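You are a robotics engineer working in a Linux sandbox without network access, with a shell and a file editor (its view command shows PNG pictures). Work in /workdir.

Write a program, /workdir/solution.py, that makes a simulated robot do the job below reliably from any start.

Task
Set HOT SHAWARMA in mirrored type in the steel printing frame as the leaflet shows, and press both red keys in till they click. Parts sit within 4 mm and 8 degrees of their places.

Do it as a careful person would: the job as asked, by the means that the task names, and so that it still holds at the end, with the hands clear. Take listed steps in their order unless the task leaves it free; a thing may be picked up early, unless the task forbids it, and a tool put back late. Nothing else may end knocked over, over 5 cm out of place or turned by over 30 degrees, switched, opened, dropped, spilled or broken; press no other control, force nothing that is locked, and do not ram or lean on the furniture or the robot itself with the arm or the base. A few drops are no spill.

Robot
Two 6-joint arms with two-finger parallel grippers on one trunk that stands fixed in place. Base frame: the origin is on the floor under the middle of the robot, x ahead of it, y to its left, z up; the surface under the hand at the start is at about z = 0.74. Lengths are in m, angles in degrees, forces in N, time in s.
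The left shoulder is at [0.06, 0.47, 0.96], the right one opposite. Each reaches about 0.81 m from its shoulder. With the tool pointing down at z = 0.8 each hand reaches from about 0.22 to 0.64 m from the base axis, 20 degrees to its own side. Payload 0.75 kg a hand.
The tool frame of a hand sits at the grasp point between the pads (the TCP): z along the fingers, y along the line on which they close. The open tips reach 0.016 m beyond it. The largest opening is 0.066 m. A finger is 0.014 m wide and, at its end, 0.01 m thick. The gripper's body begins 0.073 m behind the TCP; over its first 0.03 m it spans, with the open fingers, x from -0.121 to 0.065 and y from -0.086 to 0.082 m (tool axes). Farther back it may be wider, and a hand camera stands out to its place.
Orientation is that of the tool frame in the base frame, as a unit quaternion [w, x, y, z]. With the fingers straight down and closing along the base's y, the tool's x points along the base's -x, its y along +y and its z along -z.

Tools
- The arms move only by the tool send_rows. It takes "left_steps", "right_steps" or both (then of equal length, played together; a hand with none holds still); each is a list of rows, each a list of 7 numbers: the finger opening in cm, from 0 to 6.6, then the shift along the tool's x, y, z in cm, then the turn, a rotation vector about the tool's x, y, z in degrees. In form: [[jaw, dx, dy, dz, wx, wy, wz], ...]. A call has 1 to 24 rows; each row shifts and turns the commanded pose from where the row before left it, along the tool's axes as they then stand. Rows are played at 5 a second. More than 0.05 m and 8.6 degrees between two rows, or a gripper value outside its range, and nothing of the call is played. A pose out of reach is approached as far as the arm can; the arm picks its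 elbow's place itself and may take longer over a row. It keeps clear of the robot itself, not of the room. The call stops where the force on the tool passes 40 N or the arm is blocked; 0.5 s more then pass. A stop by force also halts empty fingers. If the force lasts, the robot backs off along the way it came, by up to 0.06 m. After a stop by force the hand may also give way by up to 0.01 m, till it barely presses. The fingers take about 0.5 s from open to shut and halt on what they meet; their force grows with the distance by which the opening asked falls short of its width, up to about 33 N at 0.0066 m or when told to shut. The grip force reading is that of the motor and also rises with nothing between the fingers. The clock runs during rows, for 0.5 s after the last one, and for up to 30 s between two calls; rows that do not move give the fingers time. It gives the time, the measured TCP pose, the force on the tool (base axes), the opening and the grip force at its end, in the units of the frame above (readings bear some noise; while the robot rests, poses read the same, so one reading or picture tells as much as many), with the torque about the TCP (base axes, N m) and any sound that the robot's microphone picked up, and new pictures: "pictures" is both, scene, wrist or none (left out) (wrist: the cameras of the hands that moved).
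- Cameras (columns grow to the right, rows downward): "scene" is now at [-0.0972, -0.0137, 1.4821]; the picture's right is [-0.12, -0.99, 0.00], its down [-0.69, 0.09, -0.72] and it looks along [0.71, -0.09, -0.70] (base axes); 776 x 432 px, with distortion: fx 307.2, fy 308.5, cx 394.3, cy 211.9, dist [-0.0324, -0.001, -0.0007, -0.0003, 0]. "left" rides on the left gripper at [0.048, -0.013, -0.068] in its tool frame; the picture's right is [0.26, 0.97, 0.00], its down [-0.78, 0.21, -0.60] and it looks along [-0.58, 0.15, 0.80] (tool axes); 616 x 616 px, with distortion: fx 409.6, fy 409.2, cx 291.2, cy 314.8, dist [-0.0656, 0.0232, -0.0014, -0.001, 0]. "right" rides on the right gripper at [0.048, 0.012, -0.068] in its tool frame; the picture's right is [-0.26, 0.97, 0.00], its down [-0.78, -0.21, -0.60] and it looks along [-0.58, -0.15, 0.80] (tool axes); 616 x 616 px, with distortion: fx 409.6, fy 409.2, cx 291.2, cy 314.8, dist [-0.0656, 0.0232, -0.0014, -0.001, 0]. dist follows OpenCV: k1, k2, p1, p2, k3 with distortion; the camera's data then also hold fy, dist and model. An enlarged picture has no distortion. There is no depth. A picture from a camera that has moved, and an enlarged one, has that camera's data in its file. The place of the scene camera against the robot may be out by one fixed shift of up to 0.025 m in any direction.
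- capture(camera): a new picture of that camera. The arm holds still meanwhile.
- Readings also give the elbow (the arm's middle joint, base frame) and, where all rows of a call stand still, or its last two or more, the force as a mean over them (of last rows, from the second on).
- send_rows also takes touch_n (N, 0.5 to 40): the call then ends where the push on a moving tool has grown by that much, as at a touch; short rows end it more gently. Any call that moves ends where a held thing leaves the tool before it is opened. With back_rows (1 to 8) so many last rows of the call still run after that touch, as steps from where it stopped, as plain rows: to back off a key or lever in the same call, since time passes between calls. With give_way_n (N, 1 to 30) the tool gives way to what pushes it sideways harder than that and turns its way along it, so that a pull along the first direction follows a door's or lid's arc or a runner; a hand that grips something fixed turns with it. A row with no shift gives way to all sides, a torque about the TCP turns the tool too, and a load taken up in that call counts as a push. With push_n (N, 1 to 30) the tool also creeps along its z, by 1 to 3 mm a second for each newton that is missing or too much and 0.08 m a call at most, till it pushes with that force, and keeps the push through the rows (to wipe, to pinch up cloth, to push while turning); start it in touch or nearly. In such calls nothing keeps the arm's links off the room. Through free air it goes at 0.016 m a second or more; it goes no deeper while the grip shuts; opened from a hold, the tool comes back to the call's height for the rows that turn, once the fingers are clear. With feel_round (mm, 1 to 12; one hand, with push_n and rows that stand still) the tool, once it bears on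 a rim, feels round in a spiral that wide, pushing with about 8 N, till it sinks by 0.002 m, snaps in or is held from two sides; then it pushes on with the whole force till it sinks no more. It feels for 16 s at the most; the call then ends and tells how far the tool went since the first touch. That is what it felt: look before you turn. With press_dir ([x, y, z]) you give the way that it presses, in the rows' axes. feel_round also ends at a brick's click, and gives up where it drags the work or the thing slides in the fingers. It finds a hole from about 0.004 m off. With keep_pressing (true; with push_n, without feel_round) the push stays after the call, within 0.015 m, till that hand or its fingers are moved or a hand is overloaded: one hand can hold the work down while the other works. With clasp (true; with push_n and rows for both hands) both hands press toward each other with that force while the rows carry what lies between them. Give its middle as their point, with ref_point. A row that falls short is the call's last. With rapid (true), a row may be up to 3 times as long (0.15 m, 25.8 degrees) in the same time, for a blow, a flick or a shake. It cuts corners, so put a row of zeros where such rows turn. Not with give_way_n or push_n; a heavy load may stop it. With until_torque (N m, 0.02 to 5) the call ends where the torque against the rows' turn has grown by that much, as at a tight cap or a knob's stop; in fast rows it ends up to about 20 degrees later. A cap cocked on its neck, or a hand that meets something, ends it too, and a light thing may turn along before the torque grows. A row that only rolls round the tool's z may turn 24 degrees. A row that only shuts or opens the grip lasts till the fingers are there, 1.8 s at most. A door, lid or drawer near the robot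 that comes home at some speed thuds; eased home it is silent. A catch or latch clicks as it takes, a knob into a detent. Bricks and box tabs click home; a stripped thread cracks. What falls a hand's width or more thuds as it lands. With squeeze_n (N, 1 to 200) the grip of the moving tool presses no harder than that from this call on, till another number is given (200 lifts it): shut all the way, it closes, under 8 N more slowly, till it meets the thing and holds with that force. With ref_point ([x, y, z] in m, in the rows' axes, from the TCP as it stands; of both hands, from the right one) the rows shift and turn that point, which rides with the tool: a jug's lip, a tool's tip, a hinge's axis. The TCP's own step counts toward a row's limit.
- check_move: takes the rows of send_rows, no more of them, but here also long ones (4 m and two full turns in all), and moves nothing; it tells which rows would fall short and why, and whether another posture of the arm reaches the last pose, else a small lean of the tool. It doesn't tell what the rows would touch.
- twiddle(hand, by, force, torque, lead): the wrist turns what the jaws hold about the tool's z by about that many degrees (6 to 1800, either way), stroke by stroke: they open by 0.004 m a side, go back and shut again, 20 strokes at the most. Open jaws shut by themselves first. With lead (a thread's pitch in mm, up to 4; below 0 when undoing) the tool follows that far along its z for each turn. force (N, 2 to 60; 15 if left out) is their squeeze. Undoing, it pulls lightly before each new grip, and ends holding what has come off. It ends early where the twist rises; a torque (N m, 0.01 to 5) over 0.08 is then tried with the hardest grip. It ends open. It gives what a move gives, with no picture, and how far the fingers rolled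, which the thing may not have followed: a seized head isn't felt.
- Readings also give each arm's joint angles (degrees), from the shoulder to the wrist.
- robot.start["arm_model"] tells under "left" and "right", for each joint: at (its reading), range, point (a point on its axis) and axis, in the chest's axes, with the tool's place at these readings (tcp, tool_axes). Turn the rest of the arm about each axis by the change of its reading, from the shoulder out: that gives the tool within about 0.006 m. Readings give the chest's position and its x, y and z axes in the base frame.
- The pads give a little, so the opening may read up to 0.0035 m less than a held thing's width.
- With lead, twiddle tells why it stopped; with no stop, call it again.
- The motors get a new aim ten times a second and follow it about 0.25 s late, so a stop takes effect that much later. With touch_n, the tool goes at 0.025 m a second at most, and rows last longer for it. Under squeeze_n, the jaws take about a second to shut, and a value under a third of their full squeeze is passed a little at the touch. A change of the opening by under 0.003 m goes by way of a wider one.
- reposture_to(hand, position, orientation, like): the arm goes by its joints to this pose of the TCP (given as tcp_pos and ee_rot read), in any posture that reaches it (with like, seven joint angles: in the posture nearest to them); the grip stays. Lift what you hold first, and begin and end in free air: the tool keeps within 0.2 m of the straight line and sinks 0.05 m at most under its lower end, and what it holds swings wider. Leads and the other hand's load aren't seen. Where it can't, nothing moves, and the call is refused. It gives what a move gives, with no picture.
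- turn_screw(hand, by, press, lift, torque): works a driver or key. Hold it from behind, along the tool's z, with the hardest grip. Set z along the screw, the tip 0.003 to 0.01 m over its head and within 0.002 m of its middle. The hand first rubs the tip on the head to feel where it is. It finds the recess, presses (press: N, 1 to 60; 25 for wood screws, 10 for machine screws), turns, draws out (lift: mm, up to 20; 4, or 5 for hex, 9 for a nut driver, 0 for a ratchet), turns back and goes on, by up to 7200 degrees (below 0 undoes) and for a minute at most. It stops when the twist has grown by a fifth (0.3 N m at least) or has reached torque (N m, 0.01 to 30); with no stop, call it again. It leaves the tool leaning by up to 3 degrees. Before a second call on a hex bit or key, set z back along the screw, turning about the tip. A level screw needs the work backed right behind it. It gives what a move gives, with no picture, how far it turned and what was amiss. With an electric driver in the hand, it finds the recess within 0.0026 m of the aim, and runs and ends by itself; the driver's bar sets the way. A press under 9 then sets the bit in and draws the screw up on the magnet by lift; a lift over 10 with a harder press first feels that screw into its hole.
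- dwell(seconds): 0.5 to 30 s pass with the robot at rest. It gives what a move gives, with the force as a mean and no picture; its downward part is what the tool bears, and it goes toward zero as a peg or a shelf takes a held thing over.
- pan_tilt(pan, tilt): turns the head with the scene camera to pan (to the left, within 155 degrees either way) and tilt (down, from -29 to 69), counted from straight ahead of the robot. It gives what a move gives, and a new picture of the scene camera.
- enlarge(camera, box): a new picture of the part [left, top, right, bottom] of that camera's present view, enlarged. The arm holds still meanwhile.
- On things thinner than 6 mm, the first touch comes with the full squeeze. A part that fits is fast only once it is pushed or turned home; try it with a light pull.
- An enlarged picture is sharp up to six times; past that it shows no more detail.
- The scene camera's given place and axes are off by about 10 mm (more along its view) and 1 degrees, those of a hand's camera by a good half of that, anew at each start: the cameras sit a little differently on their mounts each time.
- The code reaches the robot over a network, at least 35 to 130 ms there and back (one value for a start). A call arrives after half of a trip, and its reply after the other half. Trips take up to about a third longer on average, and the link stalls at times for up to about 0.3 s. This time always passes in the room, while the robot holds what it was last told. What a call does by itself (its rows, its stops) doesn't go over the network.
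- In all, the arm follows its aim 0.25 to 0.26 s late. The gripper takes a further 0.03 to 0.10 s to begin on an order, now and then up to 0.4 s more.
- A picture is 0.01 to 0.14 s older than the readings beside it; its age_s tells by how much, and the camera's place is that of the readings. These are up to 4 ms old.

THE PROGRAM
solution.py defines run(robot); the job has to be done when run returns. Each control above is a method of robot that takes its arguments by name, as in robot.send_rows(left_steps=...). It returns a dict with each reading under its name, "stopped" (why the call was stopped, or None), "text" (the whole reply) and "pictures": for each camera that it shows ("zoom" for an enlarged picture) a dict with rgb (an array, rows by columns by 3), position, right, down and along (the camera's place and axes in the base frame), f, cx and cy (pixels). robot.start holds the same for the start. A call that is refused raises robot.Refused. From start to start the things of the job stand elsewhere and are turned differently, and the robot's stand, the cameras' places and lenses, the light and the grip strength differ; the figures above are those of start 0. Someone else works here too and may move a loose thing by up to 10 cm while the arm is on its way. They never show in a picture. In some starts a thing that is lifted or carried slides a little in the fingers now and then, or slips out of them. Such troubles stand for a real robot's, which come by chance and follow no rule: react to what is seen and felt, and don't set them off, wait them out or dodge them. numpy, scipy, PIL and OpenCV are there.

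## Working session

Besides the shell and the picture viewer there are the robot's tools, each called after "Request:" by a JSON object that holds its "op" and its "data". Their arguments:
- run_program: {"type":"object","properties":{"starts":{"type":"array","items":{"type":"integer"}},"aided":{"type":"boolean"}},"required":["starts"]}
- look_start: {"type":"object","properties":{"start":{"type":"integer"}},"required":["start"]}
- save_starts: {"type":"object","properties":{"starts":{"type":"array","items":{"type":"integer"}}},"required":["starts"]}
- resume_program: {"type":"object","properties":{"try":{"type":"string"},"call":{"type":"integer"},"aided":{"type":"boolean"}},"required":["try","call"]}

Start 0 reads:
time_s: 0.0
left_tcp_pos: [0.4087, 0.2311, 0.994]
left_ee_rot: [-0.01, 0.002, 1.0, 0.007]
left_ft_force: [0.4, 0.0, -0.1]
left_ft_torque: [0.01, 0.01, 0.0]
left_width: 0.0658
left_gripper_force: 0.1
left_joint angles: [34.4, 14.0, 0.0, 84.2, 0.0, 83.2, 34.2]
left_elbow: [0.1674, 0.3987, 1.2334]
right_tcp_pos: [0.3267, -0.1329, 1.0083]
right_ee_rot: [-0.007, -0.002, 1.0, -0.009]
right_ft_force: [0.1, -0.6, -0.1]
right_ft_torque: [0.0, 0.0, -0.01]
right_width: 0.0657
right_gripper_force: 0.0
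right_joint angles: [51.6, 15.1, 0.0, 79.9, 0.0, 86.3, 51.4]
right_elbow: [0.1425, -0.3621, 1.2334]
chest position: [0.0001, 0.0002, 0.9599]
chest axes: [[1.0, 0.0, 0.0], [0.0, 1.0, 0.0], [0.0, 0.0, 1.0]]
head pan, tilt: [-7.1, 44.2]
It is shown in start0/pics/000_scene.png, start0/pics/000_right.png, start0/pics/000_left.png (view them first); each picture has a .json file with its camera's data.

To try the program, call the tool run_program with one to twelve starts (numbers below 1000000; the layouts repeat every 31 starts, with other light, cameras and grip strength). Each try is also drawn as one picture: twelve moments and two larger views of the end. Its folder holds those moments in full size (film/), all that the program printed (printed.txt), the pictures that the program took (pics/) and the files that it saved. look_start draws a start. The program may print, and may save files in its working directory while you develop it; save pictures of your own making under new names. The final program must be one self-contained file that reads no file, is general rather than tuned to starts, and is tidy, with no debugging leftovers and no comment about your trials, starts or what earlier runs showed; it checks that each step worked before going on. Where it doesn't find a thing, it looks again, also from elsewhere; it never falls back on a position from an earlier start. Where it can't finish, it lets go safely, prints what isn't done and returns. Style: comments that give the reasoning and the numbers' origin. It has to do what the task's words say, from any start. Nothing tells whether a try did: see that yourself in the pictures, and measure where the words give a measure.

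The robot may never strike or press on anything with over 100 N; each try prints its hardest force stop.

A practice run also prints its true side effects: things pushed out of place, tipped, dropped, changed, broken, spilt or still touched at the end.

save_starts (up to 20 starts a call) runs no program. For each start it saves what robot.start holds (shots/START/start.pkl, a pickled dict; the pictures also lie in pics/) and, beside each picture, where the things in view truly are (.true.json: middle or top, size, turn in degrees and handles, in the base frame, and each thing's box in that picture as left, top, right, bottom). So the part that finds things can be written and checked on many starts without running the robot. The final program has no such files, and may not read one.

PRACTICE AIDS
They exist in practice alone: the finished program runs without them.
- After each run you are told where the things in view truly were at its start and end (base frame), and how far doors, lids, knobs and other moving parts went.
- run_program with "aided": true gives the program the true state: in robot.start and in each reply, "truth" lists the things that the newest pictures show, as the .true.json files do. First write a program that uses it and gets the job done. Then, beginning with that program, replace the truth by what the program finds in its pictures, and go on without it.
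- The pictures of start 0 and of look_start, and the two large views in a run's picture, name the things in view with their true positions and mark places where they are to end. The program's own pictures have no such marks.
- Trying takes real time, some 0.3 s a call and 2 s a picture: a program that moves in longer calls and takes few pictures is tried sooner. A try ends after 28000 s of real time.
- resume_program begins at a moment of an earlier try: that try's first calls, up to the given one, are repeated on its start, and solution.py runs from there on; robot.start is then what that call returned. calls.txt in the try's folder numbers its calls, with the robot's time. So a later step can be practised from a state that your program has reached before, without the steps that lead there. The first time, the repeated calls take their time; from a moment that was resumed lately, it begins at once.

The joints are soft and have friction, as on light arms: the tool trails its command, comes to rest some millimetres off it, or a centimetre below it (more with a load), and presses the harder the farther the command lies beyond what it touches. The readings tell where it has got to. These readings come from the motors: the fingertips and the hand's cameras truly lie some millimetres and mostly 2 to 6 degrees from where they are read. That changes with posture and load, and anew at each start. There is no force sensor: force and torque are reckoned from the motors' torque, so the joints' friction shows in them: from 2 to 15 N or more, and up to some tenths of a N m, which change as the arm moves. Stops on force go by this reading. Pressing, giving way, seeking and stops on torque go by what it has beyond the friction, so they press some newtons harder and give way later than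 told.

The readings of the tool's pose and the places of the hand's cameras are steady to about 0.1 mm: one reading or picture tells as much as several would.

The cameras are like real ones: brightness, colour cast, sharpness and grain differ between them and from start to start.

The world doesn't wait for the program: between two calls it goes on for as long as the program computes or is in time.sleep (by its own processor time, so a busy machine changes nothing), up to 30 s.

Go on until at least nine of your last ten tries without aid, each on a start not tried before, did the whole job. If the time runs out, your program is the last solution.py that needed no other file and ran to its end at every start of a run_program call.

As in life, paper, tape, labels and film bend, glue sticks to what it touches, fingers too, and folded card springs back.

```bash
cd /workdir; ls -laR . | head -50; cat start0/pics/*.json; nproc; free -g; python3 -c "import cv2, numpy, scipy; print(cv2.__version__, numpy.__version__, scipy.__version__)"
```

```text
.:
total 16
drwxr-xr-x  4 agent agent 4096 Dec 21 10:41 .
drwxr-xr-x 22 root  root  4096 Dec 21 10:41 ..
drwxr-xr-x  2 agent agent 4096 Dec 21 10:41 pics
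drwxr-xr-x  3 agent agent 4096 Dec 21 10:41 start0

./pics:
total 8
drwxr-xr-x 2 agent agent 4096 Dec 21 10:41 .
drwxr-xr-x 4 agent agent 4096 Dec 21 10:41 ..

./start0:
total 12
drwxr-xr-x 3 agent agent 4096 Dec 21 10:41 .
drwxr-xr-x 4 agent agent 4096 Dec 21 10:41 ..
drwxr-xr-x 2 agent agent 4096 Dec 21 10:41 pics

./start0/pics:
total 1364
drwxr-xr-x 2 agent agent   4096 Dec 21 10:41 .
drwxr-xr-x 3 agent agent   4096 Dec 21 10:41 ..
-rw-r--r-- 1 agent agent    276 Jan  1  1970 000_left.json
-rw-r--r-- 1 agent agent 437674 Jan  1  1970 000_left.png
-rw-r--r-- 1 agent agent    278 Jan  1  1970 000_right.json
-rw-r--r-- 1 agent agent 492921 Jan  1  1970 000_right.png
-rw-r--r-- 1 agent agent    280 Jan  1  1970 000_scene.json
-rw-r--r-- 1 agent agent 440218 Jan  1  1970 000_scene.png
{"position": [0.3621, 0.2175, 1.0631], "right": [-0.2524, 0.9674, 0.0186], "down": [0.7877, 0.1943, 0.5847], "along": [0.5621, 0.1622, -0.811], "f": 409.6, "cx": 291.2, "cy": 314.8, "fy": 409.2, "dist": [-0.0656, 0.0232, -0.0014, -0.001, 0], "model": "radial", "age_s": 0.041}{"position": [0.2802, -0.119, 1.0766], "right": [0.2517, 0.9676, -0.0197], "down": [0.785, -0.1922, 0.5889], "along": [0.5661, -0.1637, -0.8079], "f": 409.6, "cx": 291.2, "cy": 314.8, "fy": 409.2, "dist": [-0.0656, 0.0232, -0.0014, -0.001, 0], "model": "radial", "age_s": 0.045}{"position": [-0.0972, -0.0137, 1.4821], "right": [-0.1237, -0.9923, 0.0], "down": [-0.6922, 0.0863, -0.7165], "along": [0.711, -0.0886, -0.6976], "f": 307.2, "cx": 394.3, "cy": 211.9, "fy": 308.5, "dist": [-0.0324, -0.001, -0.0007, -0.0003, 0], "model": "radial", "age_s": 0.037}2
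               total        used        free      shared  buff/cache   available
Mem:               3           0           3           0           0           3
Swap:              0           0           0
4.12.0 2.3.5 1.16.1
```

View /workdir/start0/pics/000_scene.png

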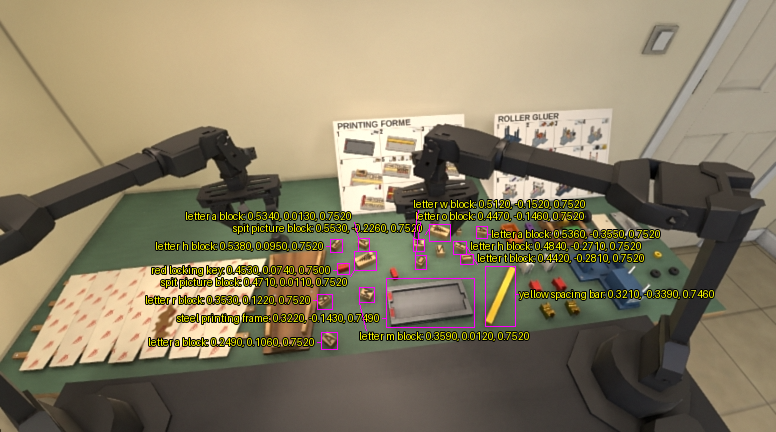

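View /workdir/start0/pics/000_right.png

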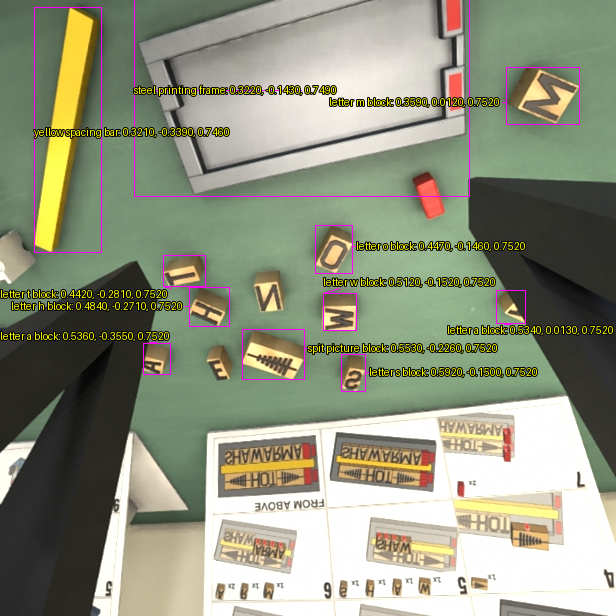

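View /workdir/start0/pics/000_left.png

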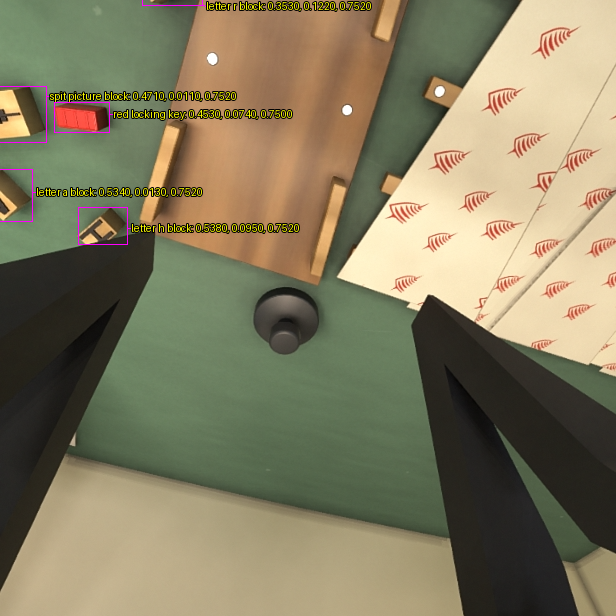

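Request:
{"op": "save_starts", "data": {"starts": [0,1,2,3,4,5,6,7,8,9,10,11,12,13,14,15]}}

```text
shots/0: start.pkl, pics/000_scene.true.json, pics/000_right.true.json, pics/000_left.true.json
shots/1: start.pkl, pics/000_scene.true.json, pics/000_right.true.json, pics/000_left.true.json
shots/2: start.pkl, pics/000_scene.true.json, pics/000_right.true.json, pics/000_left.true.json
shots/3: start.pkl, pics/000_scene.true.json, pics/000_right.true.json, pics/000_left.true.json
shots/4: start.pkl, pics/000_scene.true.json, pics/000_right.true.json, pics/000_left.true.json
shots/5: start.pkl, pics/000_scene.true.json, pics/000_right.true.json, pics/000_left.true.json
shots/6: start.pkl, pics/000_scene.true.json, pics/000_right.true.json, pics/000_left.true.json
shots/7: start.pkl, pics/000_scene.true.json, pics/000_right.true.json, pics/000_left.true.json
shots/8: start.pkl, pics/000_scene.true.json, pics/000_right.true.json, pics/000_left.true.json
shots/9: start.pkl, pics/000_scene.true.json, pics/000_right.true.json, pics/000_left.true.json
shots/10: start.pkl, pics/000_scene.true.json, pics/000_right.true.json, pics/000_left.true.json
shots/11: start.pkl, pics/000_scene.true.json, pics/000_right.true.json, pics/000_left.true.json
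shots/12: start.pkl, pics/000_scene.true.json, pics/000_right.true.json, pics/000_left.true.json
shots/13: start.pkl, pics/000_scene.true.json, pics/000_right.true.json, pics/000_left.true.json
shots/14: start.pkl, pics/000_scene.true.json, pics/000_right.true.json, pics/000_left.true.json
shots/15: start.pkl, pics/000_scene.true.json, pics/000_right.true.json, pics/000_left.true.json
```

Request:
{"op": "look_start", "data": {"start": 1}}

```text
time_s: 0.0
left_tcp_pos: [0.3536, 0.2234, 0.9994]
left_ee_rot: [-0.008, 0.0, 1.0, 0.006]
left_ft_force: [0.2, -0.3, 0.1]
left_ft_torque: [0.03, 0.01, 0.0]
left_width: 0.066
left_gripper_force: 0.1
left_joint angles: [40.0, 6.3, 0.0, 93.8, 0.0, 81.1, 40.0]
left_elbow: [0.1294, 0.411, 1.2545]
right_tcp_pos: [0.3399, -0.0912, 1.0039]
right_ee_rot: [-0.007, -0.002, 1.0, -0.009]
right_ft_force: [-0.3, 0.9, 0.1]
right_ft_torque: [-0.02, 0.0, -0.02]
right_width: 0.0659
right_gripper_force: 0.1
right_joint angles: [53.5, 23.8, 0.0, 67.5, 0.0, 90.0, 53.3]
right_elbow: [0.1656, -0.3289, 1.2116]
chest position: [-0.0, 0.0001, 0.96]
chest axes: [[1.0, 0.0, 0.0], [0.0, 1.0, 0.0], [0.0, 0.0, 1.0]]
head pan, tilt: [-23.0, 48.5]
pictures: runs/002_start1/pics/000_scene.png, runs/002_start1/pics/000_right.png, runs/002_start1/pics/000_left.png
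```

```bash
cd /workdir; ls shots/0 shots/0/pics; cat shots/0/pics/000_scene.true.json; echo; python3 -c "
import pickle
s=pickle.load(open('shots/0/start.pkl','rb'))
for k,v in s.items():
    if k=='pictures':
        for c,p in v.items():
            print(c,{a:(b if a!='rgb' else b.shape) for a,b in p.items()})
    else: print(k,':',v)
"
```

```text
shots/0:
pics
start.pkl

shots/0/pics:
000_left.json
000_left.png
000_left.true.json
000_right.json
000_right.png
000_right.true.json
000_scene.json
000_scene.png
000_scene.true.json
{"time_s": 0.0, "things": [{"name": "steel printing frame", "centre": [0.322, -0.143, 0.749], "size": [0.206, 0.106, 0.018], "yaw": -89.0, "tilt": 0, "foot_top_z": [0.74, 0.758], "box": [386, 278, 474, 327]}, {"name": "yellow spacing bar", "centre": [0.321, -0.339, 0.746], "size": [0.193, 0.016, 0.012], "yaw": -40.0, "tilt": 0, "foot_top_z": [0.74, 0.752], "box": [485, 266, 515, 326]}, {"name": "spit picture block", "centre": [0.553, -0.226, 0.752], "size": [0.055, 0.03, 0.023], "yaw": 56.0, "tilt": 0, "foot_top_z": [0.74, 0.763], "box": [429, 224, 450, 241]}, {"name": "letter h block", "centre": [0.538, 0.095, 0.752], "size": [0.018, 0.03, 0.023], "yaw": -126.0, "tilt": 0, "foot_top_z": [0.74, 0.763], "box": [330, 239, 342, 252]}, {"name": "letter o block", "centre": [0.447, -0.146, 0.752], "size": [0.019, 0.03, 0.023], "yaw": -126.0, "tilt": 0, "foot_top_z": [0.74, 0.763], "box": [415, 255, 426, 269]}, {"name": "letter t block", "centre": [0.442, -0.281, 0.752], "size": [0.015, 0.03, 0.023], "yaw": -179.0, "tilt": 0, "foot_top_z": [0.74, 0.763], "box": [460, 254, 473, 264]}, {"name": "spit picture block", "centre": [0.471, 0.011, 0.752], "size": [0.055, 0.03, 0.023], "yaw": -67.0, "tilt": 0, "foot_top_z": [0.74, 0.763], "box": [354, 251, 376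, 270]}, {"name": "letter s block", "centre": [0.592, -0.15, 0.752], "size": [0.016, 0.03, 0.023], "yaw": 66.0, "tilt": 0, "foot_top_z": [0.74, 0.763]}, {"name": "letter h block", "centre": [0.484, -0.271, 0.752], "size": [0.018, 0.03, 0.023], "yaw": -40.0, "tilt": 0, "foot_top_z": [0.74, 0.763], "box": [453, 241, 466, 254]}, {"name": "letter a block", "centre": [0.534, 0.013, 0.752], "size": [0.02, 0.03, 0.023], "yaw": -38.0, "tilt": 0, "foot_top_z": [0.74, 0.763], "box": [358, 238, 369, 251]}, {"name": "letter w block", "centre": [0.512, -0.152, 0.752], "size": [0.027, 0.03, 0.023], "yaw": 170.0, "tilt": 0, "foot_top_z": [0.74, 0.763], "box": [413, 239, 424, 251]}, {"name": "letter a block", "centre": [0.536, -0.355, 0.752], "size": [0.02, 0.03, 0.023], "yaw": 150.0, "tilt": 0, "foot_top_z": [0.74, 0.763], "box": [476, 226, 487, 238]}, {"name": "letter r block", "centre": [0.353, 0.122, 0.752], "size": [0.017, 0.03, 0.023], "yaw": -141.0, "tilt": 0, "foot_top_z": [0.74, 0.763], "box": [317, 294, 332, 309]}, {"name": "letter m block", "centre": [0.359, 0.012, 0.752], "size": [0.024, 0.03, 0.023], "yaw": 150.0, "tilt": 0, "foot_top_z": [0.74, 0.763], "box": [359, 287, 374, 302]}, {"name": "letter a block", "centre": [0.249, 0.106, 0.752], "size": [0.02, 0.03, 0.023], "yaw": -42.0, "tilt": 0, "foot_top_z": [0.74, 0.763], "box": [321, 332, 337, 349]}, {"name": "red locking key", "centre": [0.453, 0.074, 0.75], "size": [0.014, 0.03, 0.02], "yaw": -168.0, "tilt": 0, "foot_top_z": [0.74, 0.76], "box": [337, 263, 349, 274]}]}
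stopped : None
text : time_s: 0.0
left_tcp_pos: [0.4087, 0.2311, 0.994]
left_ee_rot: [-0.01, 0.002, 1.0, 0.007]
left_ft_force: [0.4, 0.0, -0.1]
left_ft_torque: [0.01, 0.01, 0.0]
left_width: 0.0658
left_gripper_force: 0.1
left_joint angles: [34.4, 14.0, 0.0, 84.2, 0.0, 83.2, 34.2]
left_elbow: [0.1674, 0.3987, 1.2334]
right_tcp_pos: [0.3267, -0.1329, 1.0083]
right_ee_rot: [-0.007, -0.002, 1.0, -0.009]
right_ft_force: [0.1, -0.6, -0.1]
right_ft_torque: [0.0, 0.0, -0.01]
right_width: 0.0657
right_gripper_force: 0.0
right_joint angles: [51.6, 15.1, 0.0, 79.9, 0.0, 86.3, 51.4]
right_elbow: [0.1425, -0.3621, 1.2334]
chest position: [0.0001, 0.0002, 0.9599]
chest axes: [[1.0, 0.0, 0.0], [0.0, 1.0, 0.0], [0.0, 0.0, 1.0]]
head pan, tilt: [-7.1, 44.2]
time_s : 0.0
left_tcp_pos : [0.4087, 0.2311, 0.994]
left_ee_rot : [-0.01, 0.002, 1.0, 0.007]
left_ft_force : [0.4, 0.0, -0.1]
left_ft_torque : [0.01, 0.01, 0.0]
left_width : 0.0658
left_gripper_force : 0.1
left_joint angles : [34.4, 14.0, 0.0, 84.2, 0.0, 83.2, 34.2]
left_elbow : [0.1674, 0.3987, 1.2334]
right_tcp_pos : [0.3267, -0.1329, 1.0083]
right_ee_rot : [-0.007, -0.002, 1.0, -0.009]
right_ft_force : [0.1, -0.6, -0.1]
right_ft_torque : [0.0, 0.0, -0.01]
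right_width : 0.0657
right_gripper_force : 0.0
right_joint angles : [51.6, 15.1, 0.0, 79.9, 0.0, 86.3, 51.4]
right_elbow : [0.1425, -0.3621, 1.2334]
chest position : [0.0001, 0.0002, 0.9599]
chest axes : [[1.0, 0.0, 0.0], [0.0, 1.0, 0.0], [0.0, 0.0, 1.0]]
head pan, tilt : [-7.1, 44.2]
scene {'position': array([-0.0972, -0.0137,  1.4821]), 'right': array([-0.1237, -0.9923,  0.    ]), 'down': array([-0.6922,  0.0863, -0.7165]), 'along': array([ 0.711 , -0.0886, -0.6976]), 'f': 307.2, 'cx': 394.3, 'cy': 211.9, 'fy': 308.5, 'dist': array([-0.0324, -0.001 , -0.0007, -0.0003,  0.    ]), 'model': 'radial', 'age_s': 0.037, 'rgb': (432, 776, 3)}
right {'position': array([ 0.2802, -0.119 ,  1.0766]), 'right': array([ 0.2517,  0.9676, -0.0197]), 'down': array([ 0.785 , -0.1922,  0.5889]), 'along': array([ 0.5661, -0.1637, -0.8079]), 'f': 409.6, 'cx': 291.2, 'cy': 314.8, 'fy': 409.2, 'dist': array([-0.0656,  0.0232, -0.0014, -0.001 ,  0.    ]), 'model': 'radial', 'age_s': 0.045, 'rgb': (616, 616, 3)}
left {'position': array([0.3621, 0.2175, 1.0631]), 'right': array([-0.2524,  0.9674,  0.0186]), 'down': array([0.7877, 0.1943, 0.5847]), 'along': array([ 0.5621,  0.1622, -0.811 ]), 'f': 409.6, 'cx': 291.2, 'cy': 314.8, 'fy': 409.2, 'dist': array([-0.0656,  0.0232, -0.0014, -0.001 ,  0.    ]), 'model': 'radial', 'age_s': 0.041, 'rgb': (616, 616, 3)}
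arm_model : {'left': {'at': [34.42, 14.02, 0.0, 84.17, -0.04, 83.17, 34.18], 'range': [[-175.0, 175.0], [-104.0, 70.0], [0.0, 0.0], [2.0, 178.0], [-175.0, 175.0], [-105.0, 126.0], [-175.0, 175.0]], 'point': [[0.06, 0.47, -0.048], [0.06, 0.47, 0.0], [0.06, 0.47, 0.0], [0.1676, 0.3963, 0.2766], [0.3309, 0.2844, 0.2482], [0.4125, 0.2284, 0.2339], [0.4105, 0.2299, 0.1292]], 'axis': [[0.0, 0.0, -1.0], [0.5653, 0.8249, 0.0], [0.0, 0.0, 0.0], [0.5653, 0.8249, 0.0], [-0.8165, 0.5595, 0.1424], [0.5654, 0.8248, 0.0007], [0.0191, -0.014, 0.9997]], 'slides': [False, False, False, False, False, False, False], 'tcp': [0.4088, 0.2312, 0.0342], 'tool_axes': [[-0.9998, 0.0034, 0.0184], [0.0036, 0.9999, 0.0139], [-0.0183, 0.014, -0.9997]]}, 'right': {'at': [51.64, 15.07, 0.0, 79.94, 0.03, 86.27, 51.36], 'range': [[-175.0, 175.0], [-104.0, 70.0], [0.0, 0.0], [2.0, 178.0], [-175.0, 175.0], [-105.0, 126.0], [-175.0, 175.0]], 'point': [[0.06, -0.47, -0.0481], [0.06, -0.47, 0.0], [0.06, -0.47, 0.0], [0.1441, -0.3638, 0.2742], [0.2677, -0.2075, 0.2568], [0.3295, -0.1294, 0.248], [0.328, -0.1312, 0.1433]], 'axis': [[0.0, 0.0, 1.0], [-0.7841, 0.6206, 0.0], [0.0, 0.0, 0.0], [-0.7841, 0.6206, 0.0], [0.6182, 0.7811, -0.0872], [-0.7841, 0.6206, 0.0006], [-0.0143, -0.0171, -0.9998]], 'slides': [False, False, False, False, False, False, False], 'tcp': [0.3268, -0.1328, 0.0483], 'tool_axes': [[-0.9999, -0.004, 0.0136], [-0.0042, 0.9998, -0.0171], [-0.0135, -0.0171, -0.9998]]}}
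```

View /workdir/runs/002_start1/pics/000_scene.png

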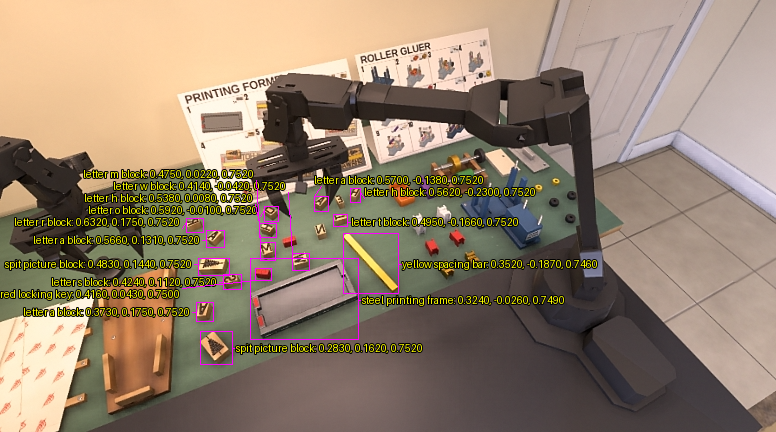

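View /workdir/runs/002_start1/pics/000_right.png

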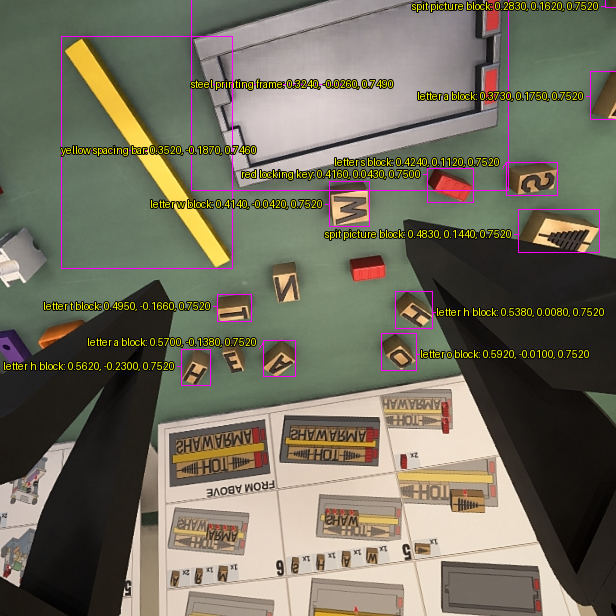

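```bash
cd /workdir; cat > solution.py <<'EOF'
import numpy as np
from PIL import Image
def run(robot):
    r=robot.send_rows(right_steps=[[6.6,0,-4,0,0,0,0]]*6+[[6.6,0,0,0,0,0,0]], left_steps=[[6.6,0,3,0,0,0,0]]*6+[[6.6,0,0,0,0,0,0]],pictures='both')
    print(r['text'])
    print(r.keys())
    r=robot.pan_tilt(pan=-10,tilt=40)
    print(r['text'])
    r=robot.enlarge(camera='scene',box=[300,120,460,260])
    print(r['text'])
    p=r['pictures']['zoom']
    print({k:(v if k!='rgb' else v.shape) for k,v in p.items()})
    r=robot.enlarge(camera='scene',box=[340,280,470,370])
    p=r['pictures']['zoom']
    print({k:(v if k!='rgb' else v.shape) for k,v in p.items()})
    r=robot.enlarge(camera='scene',box=[290,220,520,390])
    p=r['pictures']['zoom']
    print({k:(v if k!='rgb' else v.shape) for k,v in p.items()})
    r=robot.send_rows(right_steps=[[6.6,0,4,0,0,0,0]]*6+[[6.6,0,0,0,0,0,0]],pictures='wrist')
    for box in ([200,400,400,600],[380,380,600,600],[130,0,480,250]):
        r=robot.enlarge(camera='right',box=box)
        p=r['pictures']['zoom']
        print({k:(v if k!='rgb' else v.shape) for k,v in p.items()})
    print(r['text'])
EOF
```

```text
(no output)
```

Request:
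{"op": "run_program", "data": {"starts": [0], "aided": true}}

```text
start 0: the program ran to its end; ended at 5 s after 9 calls; force stops 0; side effects: none; picture: runs/003_start0/film.png
truly, at the start (base frame, m): steel printing frame middle [0.322, -0.143, 0.749], turned -89.0 degrees; yellow spacing bar middle [0.321, -0.339, 0.746], turned -40.0 degrees; spit picture block middle [0.553, -0.226, 0.752], turned 56.0 degrees; letter h block middle [0.538, 0.095, 0.752], turned -126.0 degrees; letter o block middle [0.447, -0.146, 0.752], turned -126.0 degrees; letter t block middle [0.442, -0.281, 0.752], turned -179.0 degrees; spit picture block middle [0.471, 0.011, 0.752], turned -67.0 degrees; letter s block middle [0.592, -0.15, 0.752], turned 66.0 degrees; letter h block middle [0.484, -0.271, 0.752], turned -40.0 degrees; letter a block middle [0.534, 0.013, 0.752], turned -38.0 degrees; letter w block middle [0.512, -0.152, 0.752], turned 170.0 degrees; letter a block middle [0.536, -0.355, 0.752], turned 150.0 degrees; letter r block middle [0.353, 0.122, 0.752], turned -141.0 degrees; letter m block middle [0.359, 0.012, 0.752], turned 150.0 degrees; letter a block middle [0.249, 0.106, 0.752], turned -42.0 degrees; red locking key middle [0.453, 0.074, 0.75], turned -168.0 degrees
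truly, at the end (base frame, m): steel printing frame middle [0.322, -0.143, 0.749], turned -89.0 degrees; yellow spacing bar middle [0.321, -0.339, 0.746], turned -40.0 degrees; spit picture block middle [0.553, -0.226, 0.752], turned 56.0 degrees; letter h block middle [0.538, 0.095, 0.752], turned -126.0 degrees; letter o block middle [0.447, -0.146, 0.752], turned -126.0 degrees; letter t block middle [0.442, -0.281, 0.752], turned -179.0 degrees; spit picture block middle [0.471, 0.011, 0.752], turned -67.0 degrees; letter s block middle [0.592, -0.15, 0.752], turned 66.0 degrees; letter h block middle [0.484, -0.271, 0.752], turned -40.0 degrees; letter a block middle [0.534, 0.013, 0.752], turned -38.0 degrees; letter w block middle [0.512, -0.152, 0.752], turned 170.0 degrees; letter a block middle [0.536, -0.355, 0.752], turned 150.0 degrees; letter r block middle [0.353, 0.122, 0.752], turned -141.0 degrees; letter m block middle [0.359, 0.012, 0.752], turned 150.0 degrees; letter a block middle [0.249, 0.106, 0.752], turned -42.0 degrees; red locking key middle [0.453, 0.074, 0.75], turned -168.0 degrees
joints allow a turn about the tool's z of", 'chest position', 'chest axes', 'head pan, tilt', 'truth', 'pictures'])
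time_s: 3.1
left_tcp_pos: [0.4116, 0.4098, 0.9931]
left_ee_rot: [-0.013, 0.0, 1.0, 0.004]
left_ft_force: [2.8, -0.1, 0.6]
left_ft_torque: [0.01, 0.05, 0.04]
left_width: 0.0658
left_gripper_force: 0.1
left_joint angles: [9.8, 1.9, 0.0, 100.6, -0.1, 79.1, 9.7]
left_elbow: [0.1268, 0.4582, 1.2572]
right_tcp_pos: [0.3292, -0.3697, 1.0115]
right_ee_rot: [-0.011, -0.001, 1.0, -0.004]
right_ft_force: [1.4, 1.0, -0.9]
right_ft_torque: [0.0, -0.03, -0.01]
right_width: 0.0657
right_gripper_force: 0.1
right_joint angles: [20.4, -11.7, 0.0, 112.3, 0.0, 80.9, 20.2]
right_elbow: [0.0586, -0.471, 1.2679]
chest position: [0.0001, 0.0002, 0.9599]
chest axes: [[1.0, 0.0, 0.0], [0.0, 1.0, 0.0], [0.0, 0.0, 1.0]]
head pan, tilt: [-9.9, 39.9]
3.11 times; it has an f, cx and cy of its own
{'position': array([-0.0929, -0.02  ,  1.4906]), 'right': array([-0.1722, -0.9851,  0.    ]), 'down': array([-0.6324,  0.1106, -0.7668]), 'along': array([ 0.7553, -0.132 , -0.6419]), 'f': 956.5, 'cx': 432.6, 'cy': 286.3, 'age_s': 0.037, 'rgb': (436, 776, 3)}
{'position': array([-0.0929, -0.02  ,  1.4906]), 'right': array([-0.1722, -0.9851,  0.    ]), 'down': array([-0.6323,  0.1106, -0.7668]), 'along': array([ 0.7553, -0.1321, -0.6419]), 'f': 1466.5, 'cx': 335.7, 'cy': -324.6, 'age_s': 0.031, 'rgb': (436, 776, 3)}
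{'position': array([-0.0929, -0.02  ,  1.4906]), 'right': array([-0.1722, -0.9851,  0.    ]), 'down': array([-0.6323,  0.1106, -0.7668]), 'along': array([ 0.7553, -0.1321, -0.6419]), 'f': 775.8, 'cx': 360.0, 'cy': -20.5, 'age_s': 0.037, 'rgb': (436, 776, 3)}
{'position': array([ 0.2797, -0.1198,  1.0766]), 'right': array([ 0.2501,  0.968 , -0.0186]), 'down': array([ 0.7847, -0.1914,  0.5895]), 'along': array([ 0.5671, -0.162 , -0.8076]), 'f': 1201.1, 'cx': 280.1, 'cy': -251.1, 'age_s': 0.026, 'rgb': (616, 616, 3)}
{'position': array([ 0.2798, -0.1198,  1.0765]), 'right': array([ 0.2501,  0.968 , -0.0187]), 'down': array([ 0.7848, -0.1914,  0.5895]), 'along': array([ 0.5671, -0.162 , -0.8076]), 'f': 1070.5, 'cx': -233.6, 'cy': -170.9, 'age_s': 0.043, 'rgb': (616, 616, 3)}
{'position': array([ 0.2798, -0.1198,  1.0765]), 'right': array([ 0.2502,  0.968 , -0.0187]), 'down': array([ 0.7848, -0.1914,  0.5895]), 'along': array([ 0.5671, -0.1621, -0.8076]), 'f': 694.6, 'cx': 282.5, 'cy': 583.5, 'age_s': 0.037, 'rgb': (616, 616, 3)}
1.70 times; it has an f, cx and cy of its own
```

```bash
cd /workdir; ls -R runs/003_start0; cat runs/003_start0/printed.txt | head -40; cat runs/003_start0/calls.txt
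```

```text
runs/003_start0:
calls.txt
film
film.png
pics
printed.txt
solution.py

runs/003_start0/film:
00_0s.png
01_0s.png
02_2s.png
03_2s.png
04_2s.png
05_2s.png
06_3s.png
07_3s.png
08_3s.png
09_3s.png
10_5s.png
11_5s.png

runs/003_start0/pics:
000_left.json
000_left.png
000_right.json
000_right.png
000_scene.json
000_scene.png
001_left.json
001_left.png
001_right.json
001_right.png
001_scene.json
001_scene.png
002_scene.json
002_scene.png
003_zoom.json
003_zoom.png
004_zoom.json
004_zoom.png
005_zoom.json
005_zoom.png
006_right.json
006_right.png
007_zoom.json
007_zoom.png
008_zoom.json
008_zoom.png
009_zoom.json
009_zoom.png
time_s: 2.0
left_tcp_pos: [0.4117, 0.4098, 0.9932]
left_ee_rot: [-0.013, 0.0, 1.0, 0.004]
left_ft_force: [3.5, -0.9, 0.9]
left_ft_torque: [-0.03, 0.04, 0.05]
left_width: 0.0658
left_gripper_force: 0.0
left_joint angles: [9.8, 1.9, 0.0, 100.6, -0.1, 79.1, 9.7]
left_elbow: [0.1268, 0.4582, 1.2572]
right_tcp_pos: [0.3296, -0.3696, 1.0116]
right_ee_rot: [-0.011, -0.001, 1.0, -0.004]
right_ft_force: [1.7, 1.5, 0.4]
right_ft_torque: [0.01, 0.02, -0.01]
right_width: 0.0657
right_gripper_force: 0.1
right_joint angles: [20.4, -11.7, 0.0, 112.2, 0.0, 80.9, 20.3]
right_elbow: [0.0588, -0.4716, 1.2646]
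left joints allow a turn about the tool's z of: [180.0, -160.0]
right joints allow a turn about the tool's z of: [150.0, -190.0]
chest position: [0.0001, 0.0002, 0.9599]
chest axes: [[1.0, 0.0, 0.0], [0.0, 1.0, 0.0], [0.0, 0.0, 1.0]]
head pan, tilt: [-7.1, 44.2]
dict_keys(['stopped', 'text', 'time_s', 'left_tcp_pos', 'left_ee_rot', 'left_ft_force', 'left_ft_torque', 'left_width', 'left_gripper_force', 'left_joint angles', 'left_elbow', 'right_tcp_pos', 'right_ee_rot', 'right_ft_force', 'right_ft_torque', 'right_width', 'right_gripper_force', 'right_joint angles', 'right_elbow', "left joints allow a turn about the tool's z of", "right joints allow a turn about the tool's z of", 'chest position', 'chest axes', 'head pan, tilt', 'truth', 'pictures'])
time_s: 3.1
left_tcp_pos: [0.4116, 0.4098, 0.9931]
left_ee_rot: [-0.013, 0.0, 1.0, 0.004]
left_ft_force: [2.8, -0.1, 0.6]
left_ft_torque: [0.01, 0.05, 0.04]
left_width: 0.0658
left_gripper_force: 0.1
left_joint angles: [9.8, 1.9, 0.0, 100.6, -0.1, 79.1, 9.7]
left_elbow: [0.1268, 0.4582, 1.2572]
right_tcp_pos: [0.3292, -0.3697, 1.0115]
right_ee_rot: [-0.011, -0.001, 1.0, -0.004]
right_ft_force: [1.4, 1.0, -0.9]
right_ft_torque: [0.0, -0.03, -0.01]
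right_width: 0.0657
right_gripper_force: 0.1
right_joint angles: [20.4, -11.7, 0.0, 112.3, 0.0, 80.9, 20.2]
right_elbow: [0.0586, -0.471, 1.2679]
1 2.0 s send_rows
2 3.1 s pan_tilt
3 3.2 s enlarge
4 3.2 s enlarge
5 3.3 s enlarge
6 5.2 s send_rows
7 5.3 s enlarge
8 5.3 s enlarge
9 5.4 s enlarge
```

View /workdir/runs/003_start0/film.png

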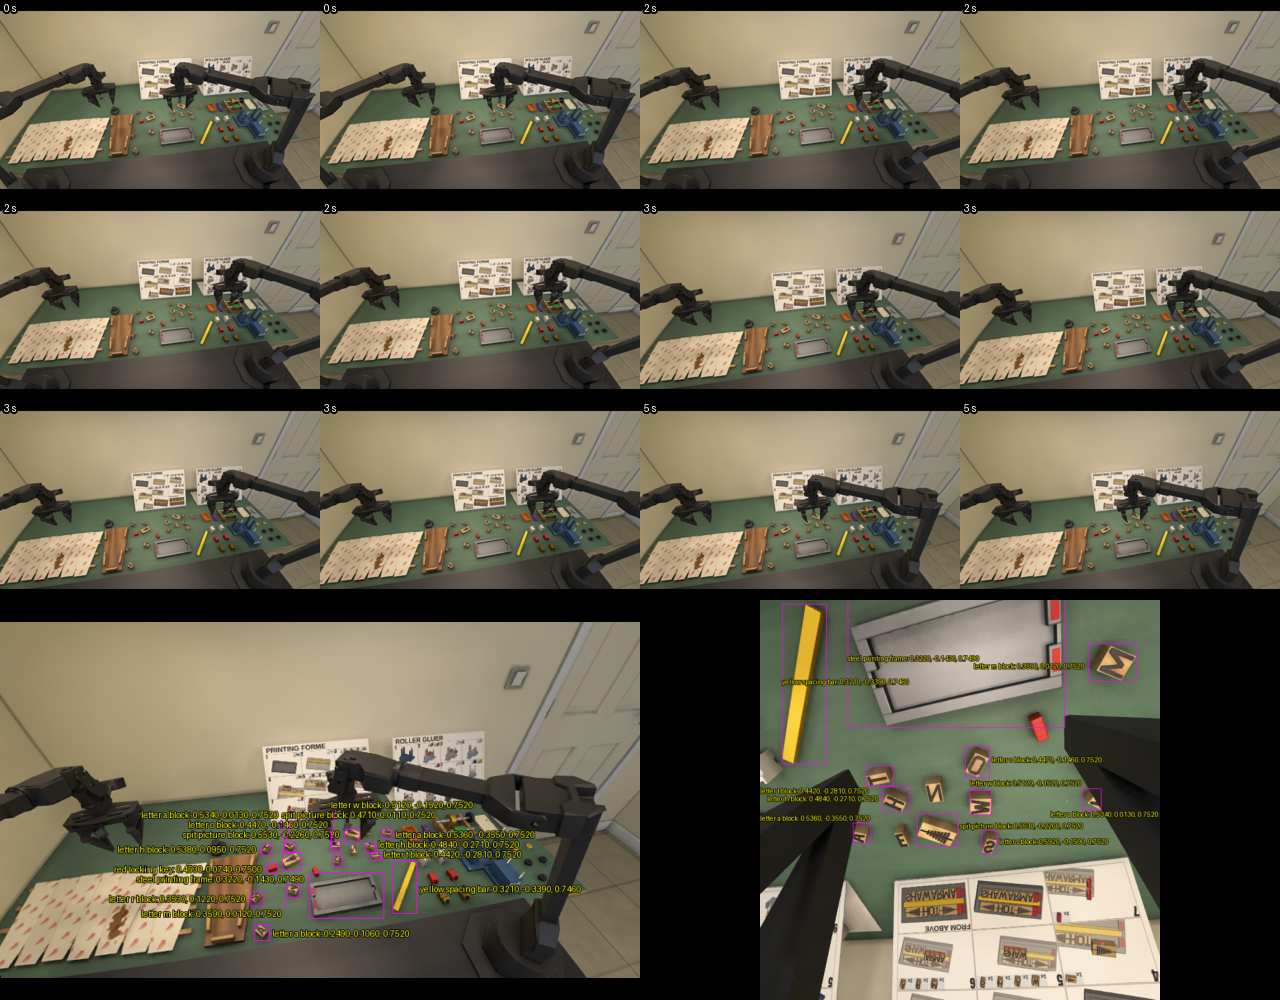

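View /workdir/runs/003_start0/pics/003_zoom.png

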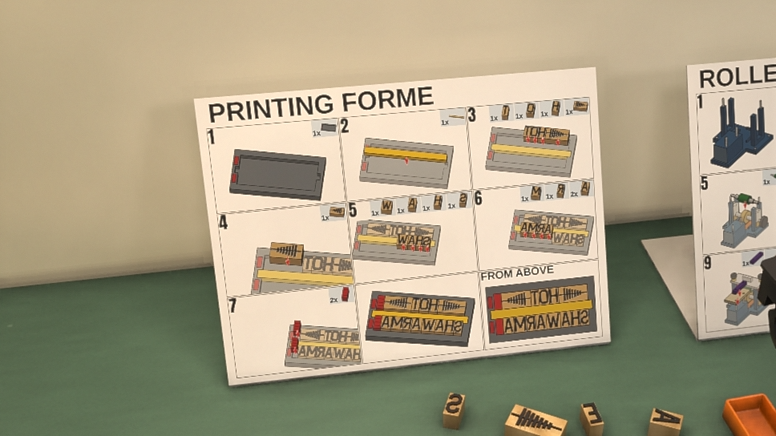

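View /workdir/runs/003_start0/pics/005_zoom.png

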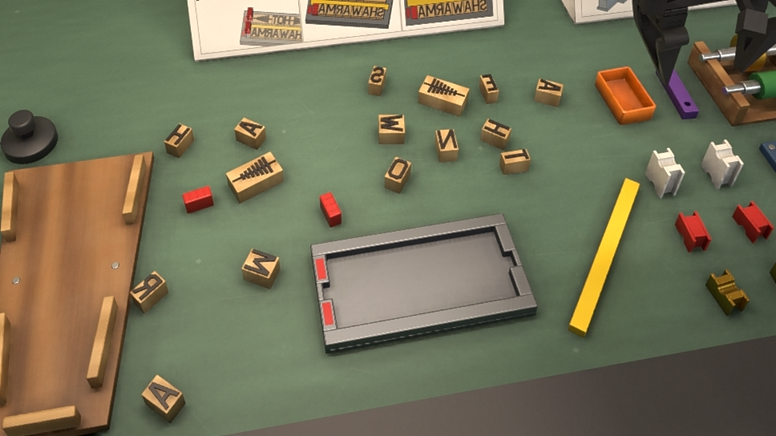

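View /workdir/runs/003_start0/pics/007_zoom.png

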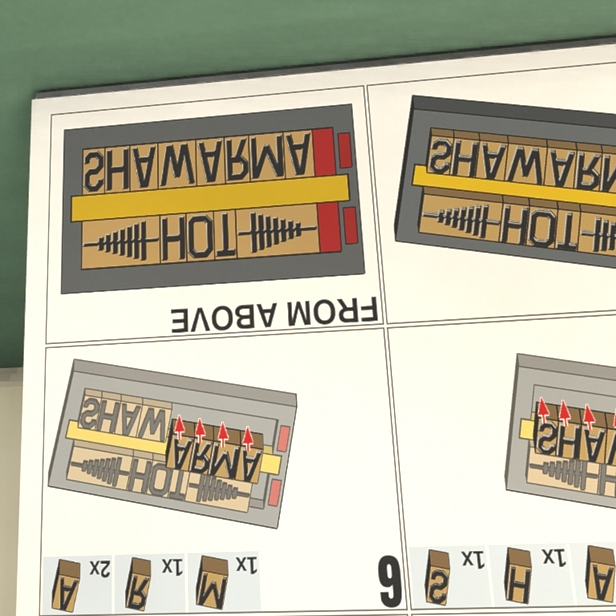

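View /workdir/runs/003_start0/pics/009_zoom.png

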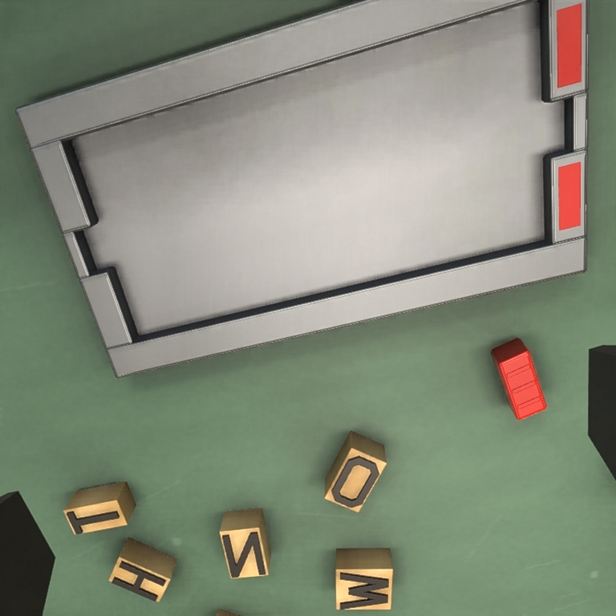

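```bash
cd /workdir; cat > solution.py <<'EOF'
import numpy as np
from PIL import Image
def run(robot):
    r=robot.send_rows(right_steps=[[6.6,-3,0,0,0,0,0]]*4+[[6.6,0,0,0,0,0,0]],pictures='wrist')
    r=robot.send_rows(right_steps=[[6.6,0,0,0,0,-5,0]]*4+[[6.6,0,0,0,0,0,0]],pictures='wrist')
    print(r['text'])
    for y in (200,320,440):
      for x in (160,300,440):
        r=robot.enlarge(camera='right',box=[x,y,x+170,y+170])
EOF
```

```text
(no output)
```

Request:
{"op": "run_program", "data": {"starts": [0], "aided": true}}

```text
start 0: the program ran to its end; ended at 4 s after 11 calls; force stops 0; side effects: none; picture: runs/004_start0/film.png
truly, at the start (base frame, m): steel printing frame middle [0.322, -0.143, 0.749], turned -89.0 degrees; yellow spacing bar middle [0.321, -0.339, 0.746], turned -40.0 degrees; spit picture block middle [0.553, -0.226, 0.752], turned 56.0 degrees; letter h block middle [0.538, 0.095, 0.752], turned -126.0 degrees; letter o block middle [0.447, -0.146, 0.752], turned -126.0 degrees; letter t block middle [0.442, -0.281, 0.752], turned -179.0 degrees; spit picture block middle [0.471, 0.011, 0.752], turned -67.0 degrees; letter s block middle [0.592, -0.15, 0.752], turned 66.0 degrees; letter h block middle [0.484, -0.271, 0.752], turned -40.0 degrees; letter a block middle [0.534, 0.013, 0.752], turned -38.0 degrees; letter w block middle [0.512, -0.152, 0.752], turned 170.0 degrees; letter a block middle [0.536, -0.355, 0.752], turned 150.0 degrees; letter r block middle [0.353, 0.122, 0.752], turned -141.0 degrees; letter m block middle [0.359, 0.012, 0.752], turned 150.0 degrees; letter a block middle [0.249, 0.106, 0.752], turned -42.0 degrees; red locking key middle [0.453, 0.074, 0.75], turned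 -168.0 degrees
truly, at the end (base frame, m): steel printing frame middle [0.322, -0.143, 0.749], turned -89.0 degrees; yellow spacing bar middle [0.321, -0.339, 0.746], turned -40.0 degrees; spit picture block middle [0.553, -0.226, 0.752], turned 56.0 degrees; letter h block middle [0.538, 0.095, 0.752], turned -126.0 degrees; letter o block middle [0.447, -0.146, 0.752], turned -126.0 degrees; letter t block middle [0.442, -0.281, 0.752], turned -179.0 degrees; spit picture block middle [0.471, 0.011, 0.752], turned -67.0 degrees; letter s block middle [0.592, -0.15, 0.752], turned 66.0 degrees; letter h block middle [0.484, -0.271, 0.752], turned -40.0 degrees; letter a block middle [0.534, 0.013, 0.752], turned -38.0 degrees; letter w block middle [0.512, -0.152, 0.752], turned 170.0 degrees; letter a block middle [0.536, -0.355, 0.752], turned 150.0 degrees; letter r block middle [0.353, 0.122, 0.752], turned -141.0 degrees; letter m block middle [0.359, 0.012, 0.752], turned 150.0 degrees; letter a block middle [0.249, 0.106, 0.752], turned -42.0 degrees; red locking key middle [0.453, 0.074, 0.75], turned -168.0 degrees
time_s: 3.1
left_tcp_pos: [0.4082, 0.2316, 0.9944]
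left_ee_rot: [-0.011, 0.002, 1.0, 0.008]
left_ft_force: [-1.4, 0.7, -0.4]
left_ft_torque: [-0.03, -0.03, -0.04]
left_width: 0.0658
left_gripper_force: 0.1
left_joint angles: [34.4, 14.0, 0.0, 84.1, 0.0, 83.5, 34.2]
left_elbow: [0.1674, 0.3987, 1.2334]
right_tcp_pos: [0.4484, -0.1305, 0.9992]
right_ee_rot: [0.157, -0.006, 0.987, -0.011]
right_ft_force: [3.4, 2.9, 0.9]
right_ft_torque: [-0.03, 0.04, -0.04]
right_width: 0.0657
right_gripper_force: 0.0
right_joint angles: [46.5, 23.6, 0.0, 70.6, -14.3, 74.5, 48.2]
right_elbow: [0.1777, -0.3415, 1.213]
right joints allow a turn about the tool's z of: [120.0, -220.0]
chest position: [0.0001, 0.0002, 0.9599]
chest axes: [[1.0, 0.0, 0.0], [0.0, 1.0, 0.0], [0.0, 0.0, 1.0]]
head pan, tilt: [-7.1, 44.2]
```

```bash
cd /workdir; ls runs/004_start0/pics; python3 -c "
from PIL import Image
import glob
fs=sorted(glob.glob('runs/004_start0/pics/*zoom.png'))
W=Image.new('RGB',(616*3,616*3))
for i,f in enumerate(fs):
    W.paste(Image.open(f),((i%3)*616,(i//3)*616))
W.rotate(180).save('/tmp/leaf.png')
"
```

```text
000_left.json
000_left.png
000_right.json
000_right.png
000_scene.json
000_scene.png
001_right.json
001_right.png
002_right.json
002_right.png
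003_zoom.json
003_zoom.png
004_zoom.json
004_zoom.png
005_zoom.json
005_zoom.png
006_zoom.json
006_zoom.png
007_zoom.json
007_zoom.png
008_zoom.json
008_zoom.png
009_zoom.json
009_zoom.png
010_zoom.json
010_zoom.png
011_zoom.json
011_zoom.png
```

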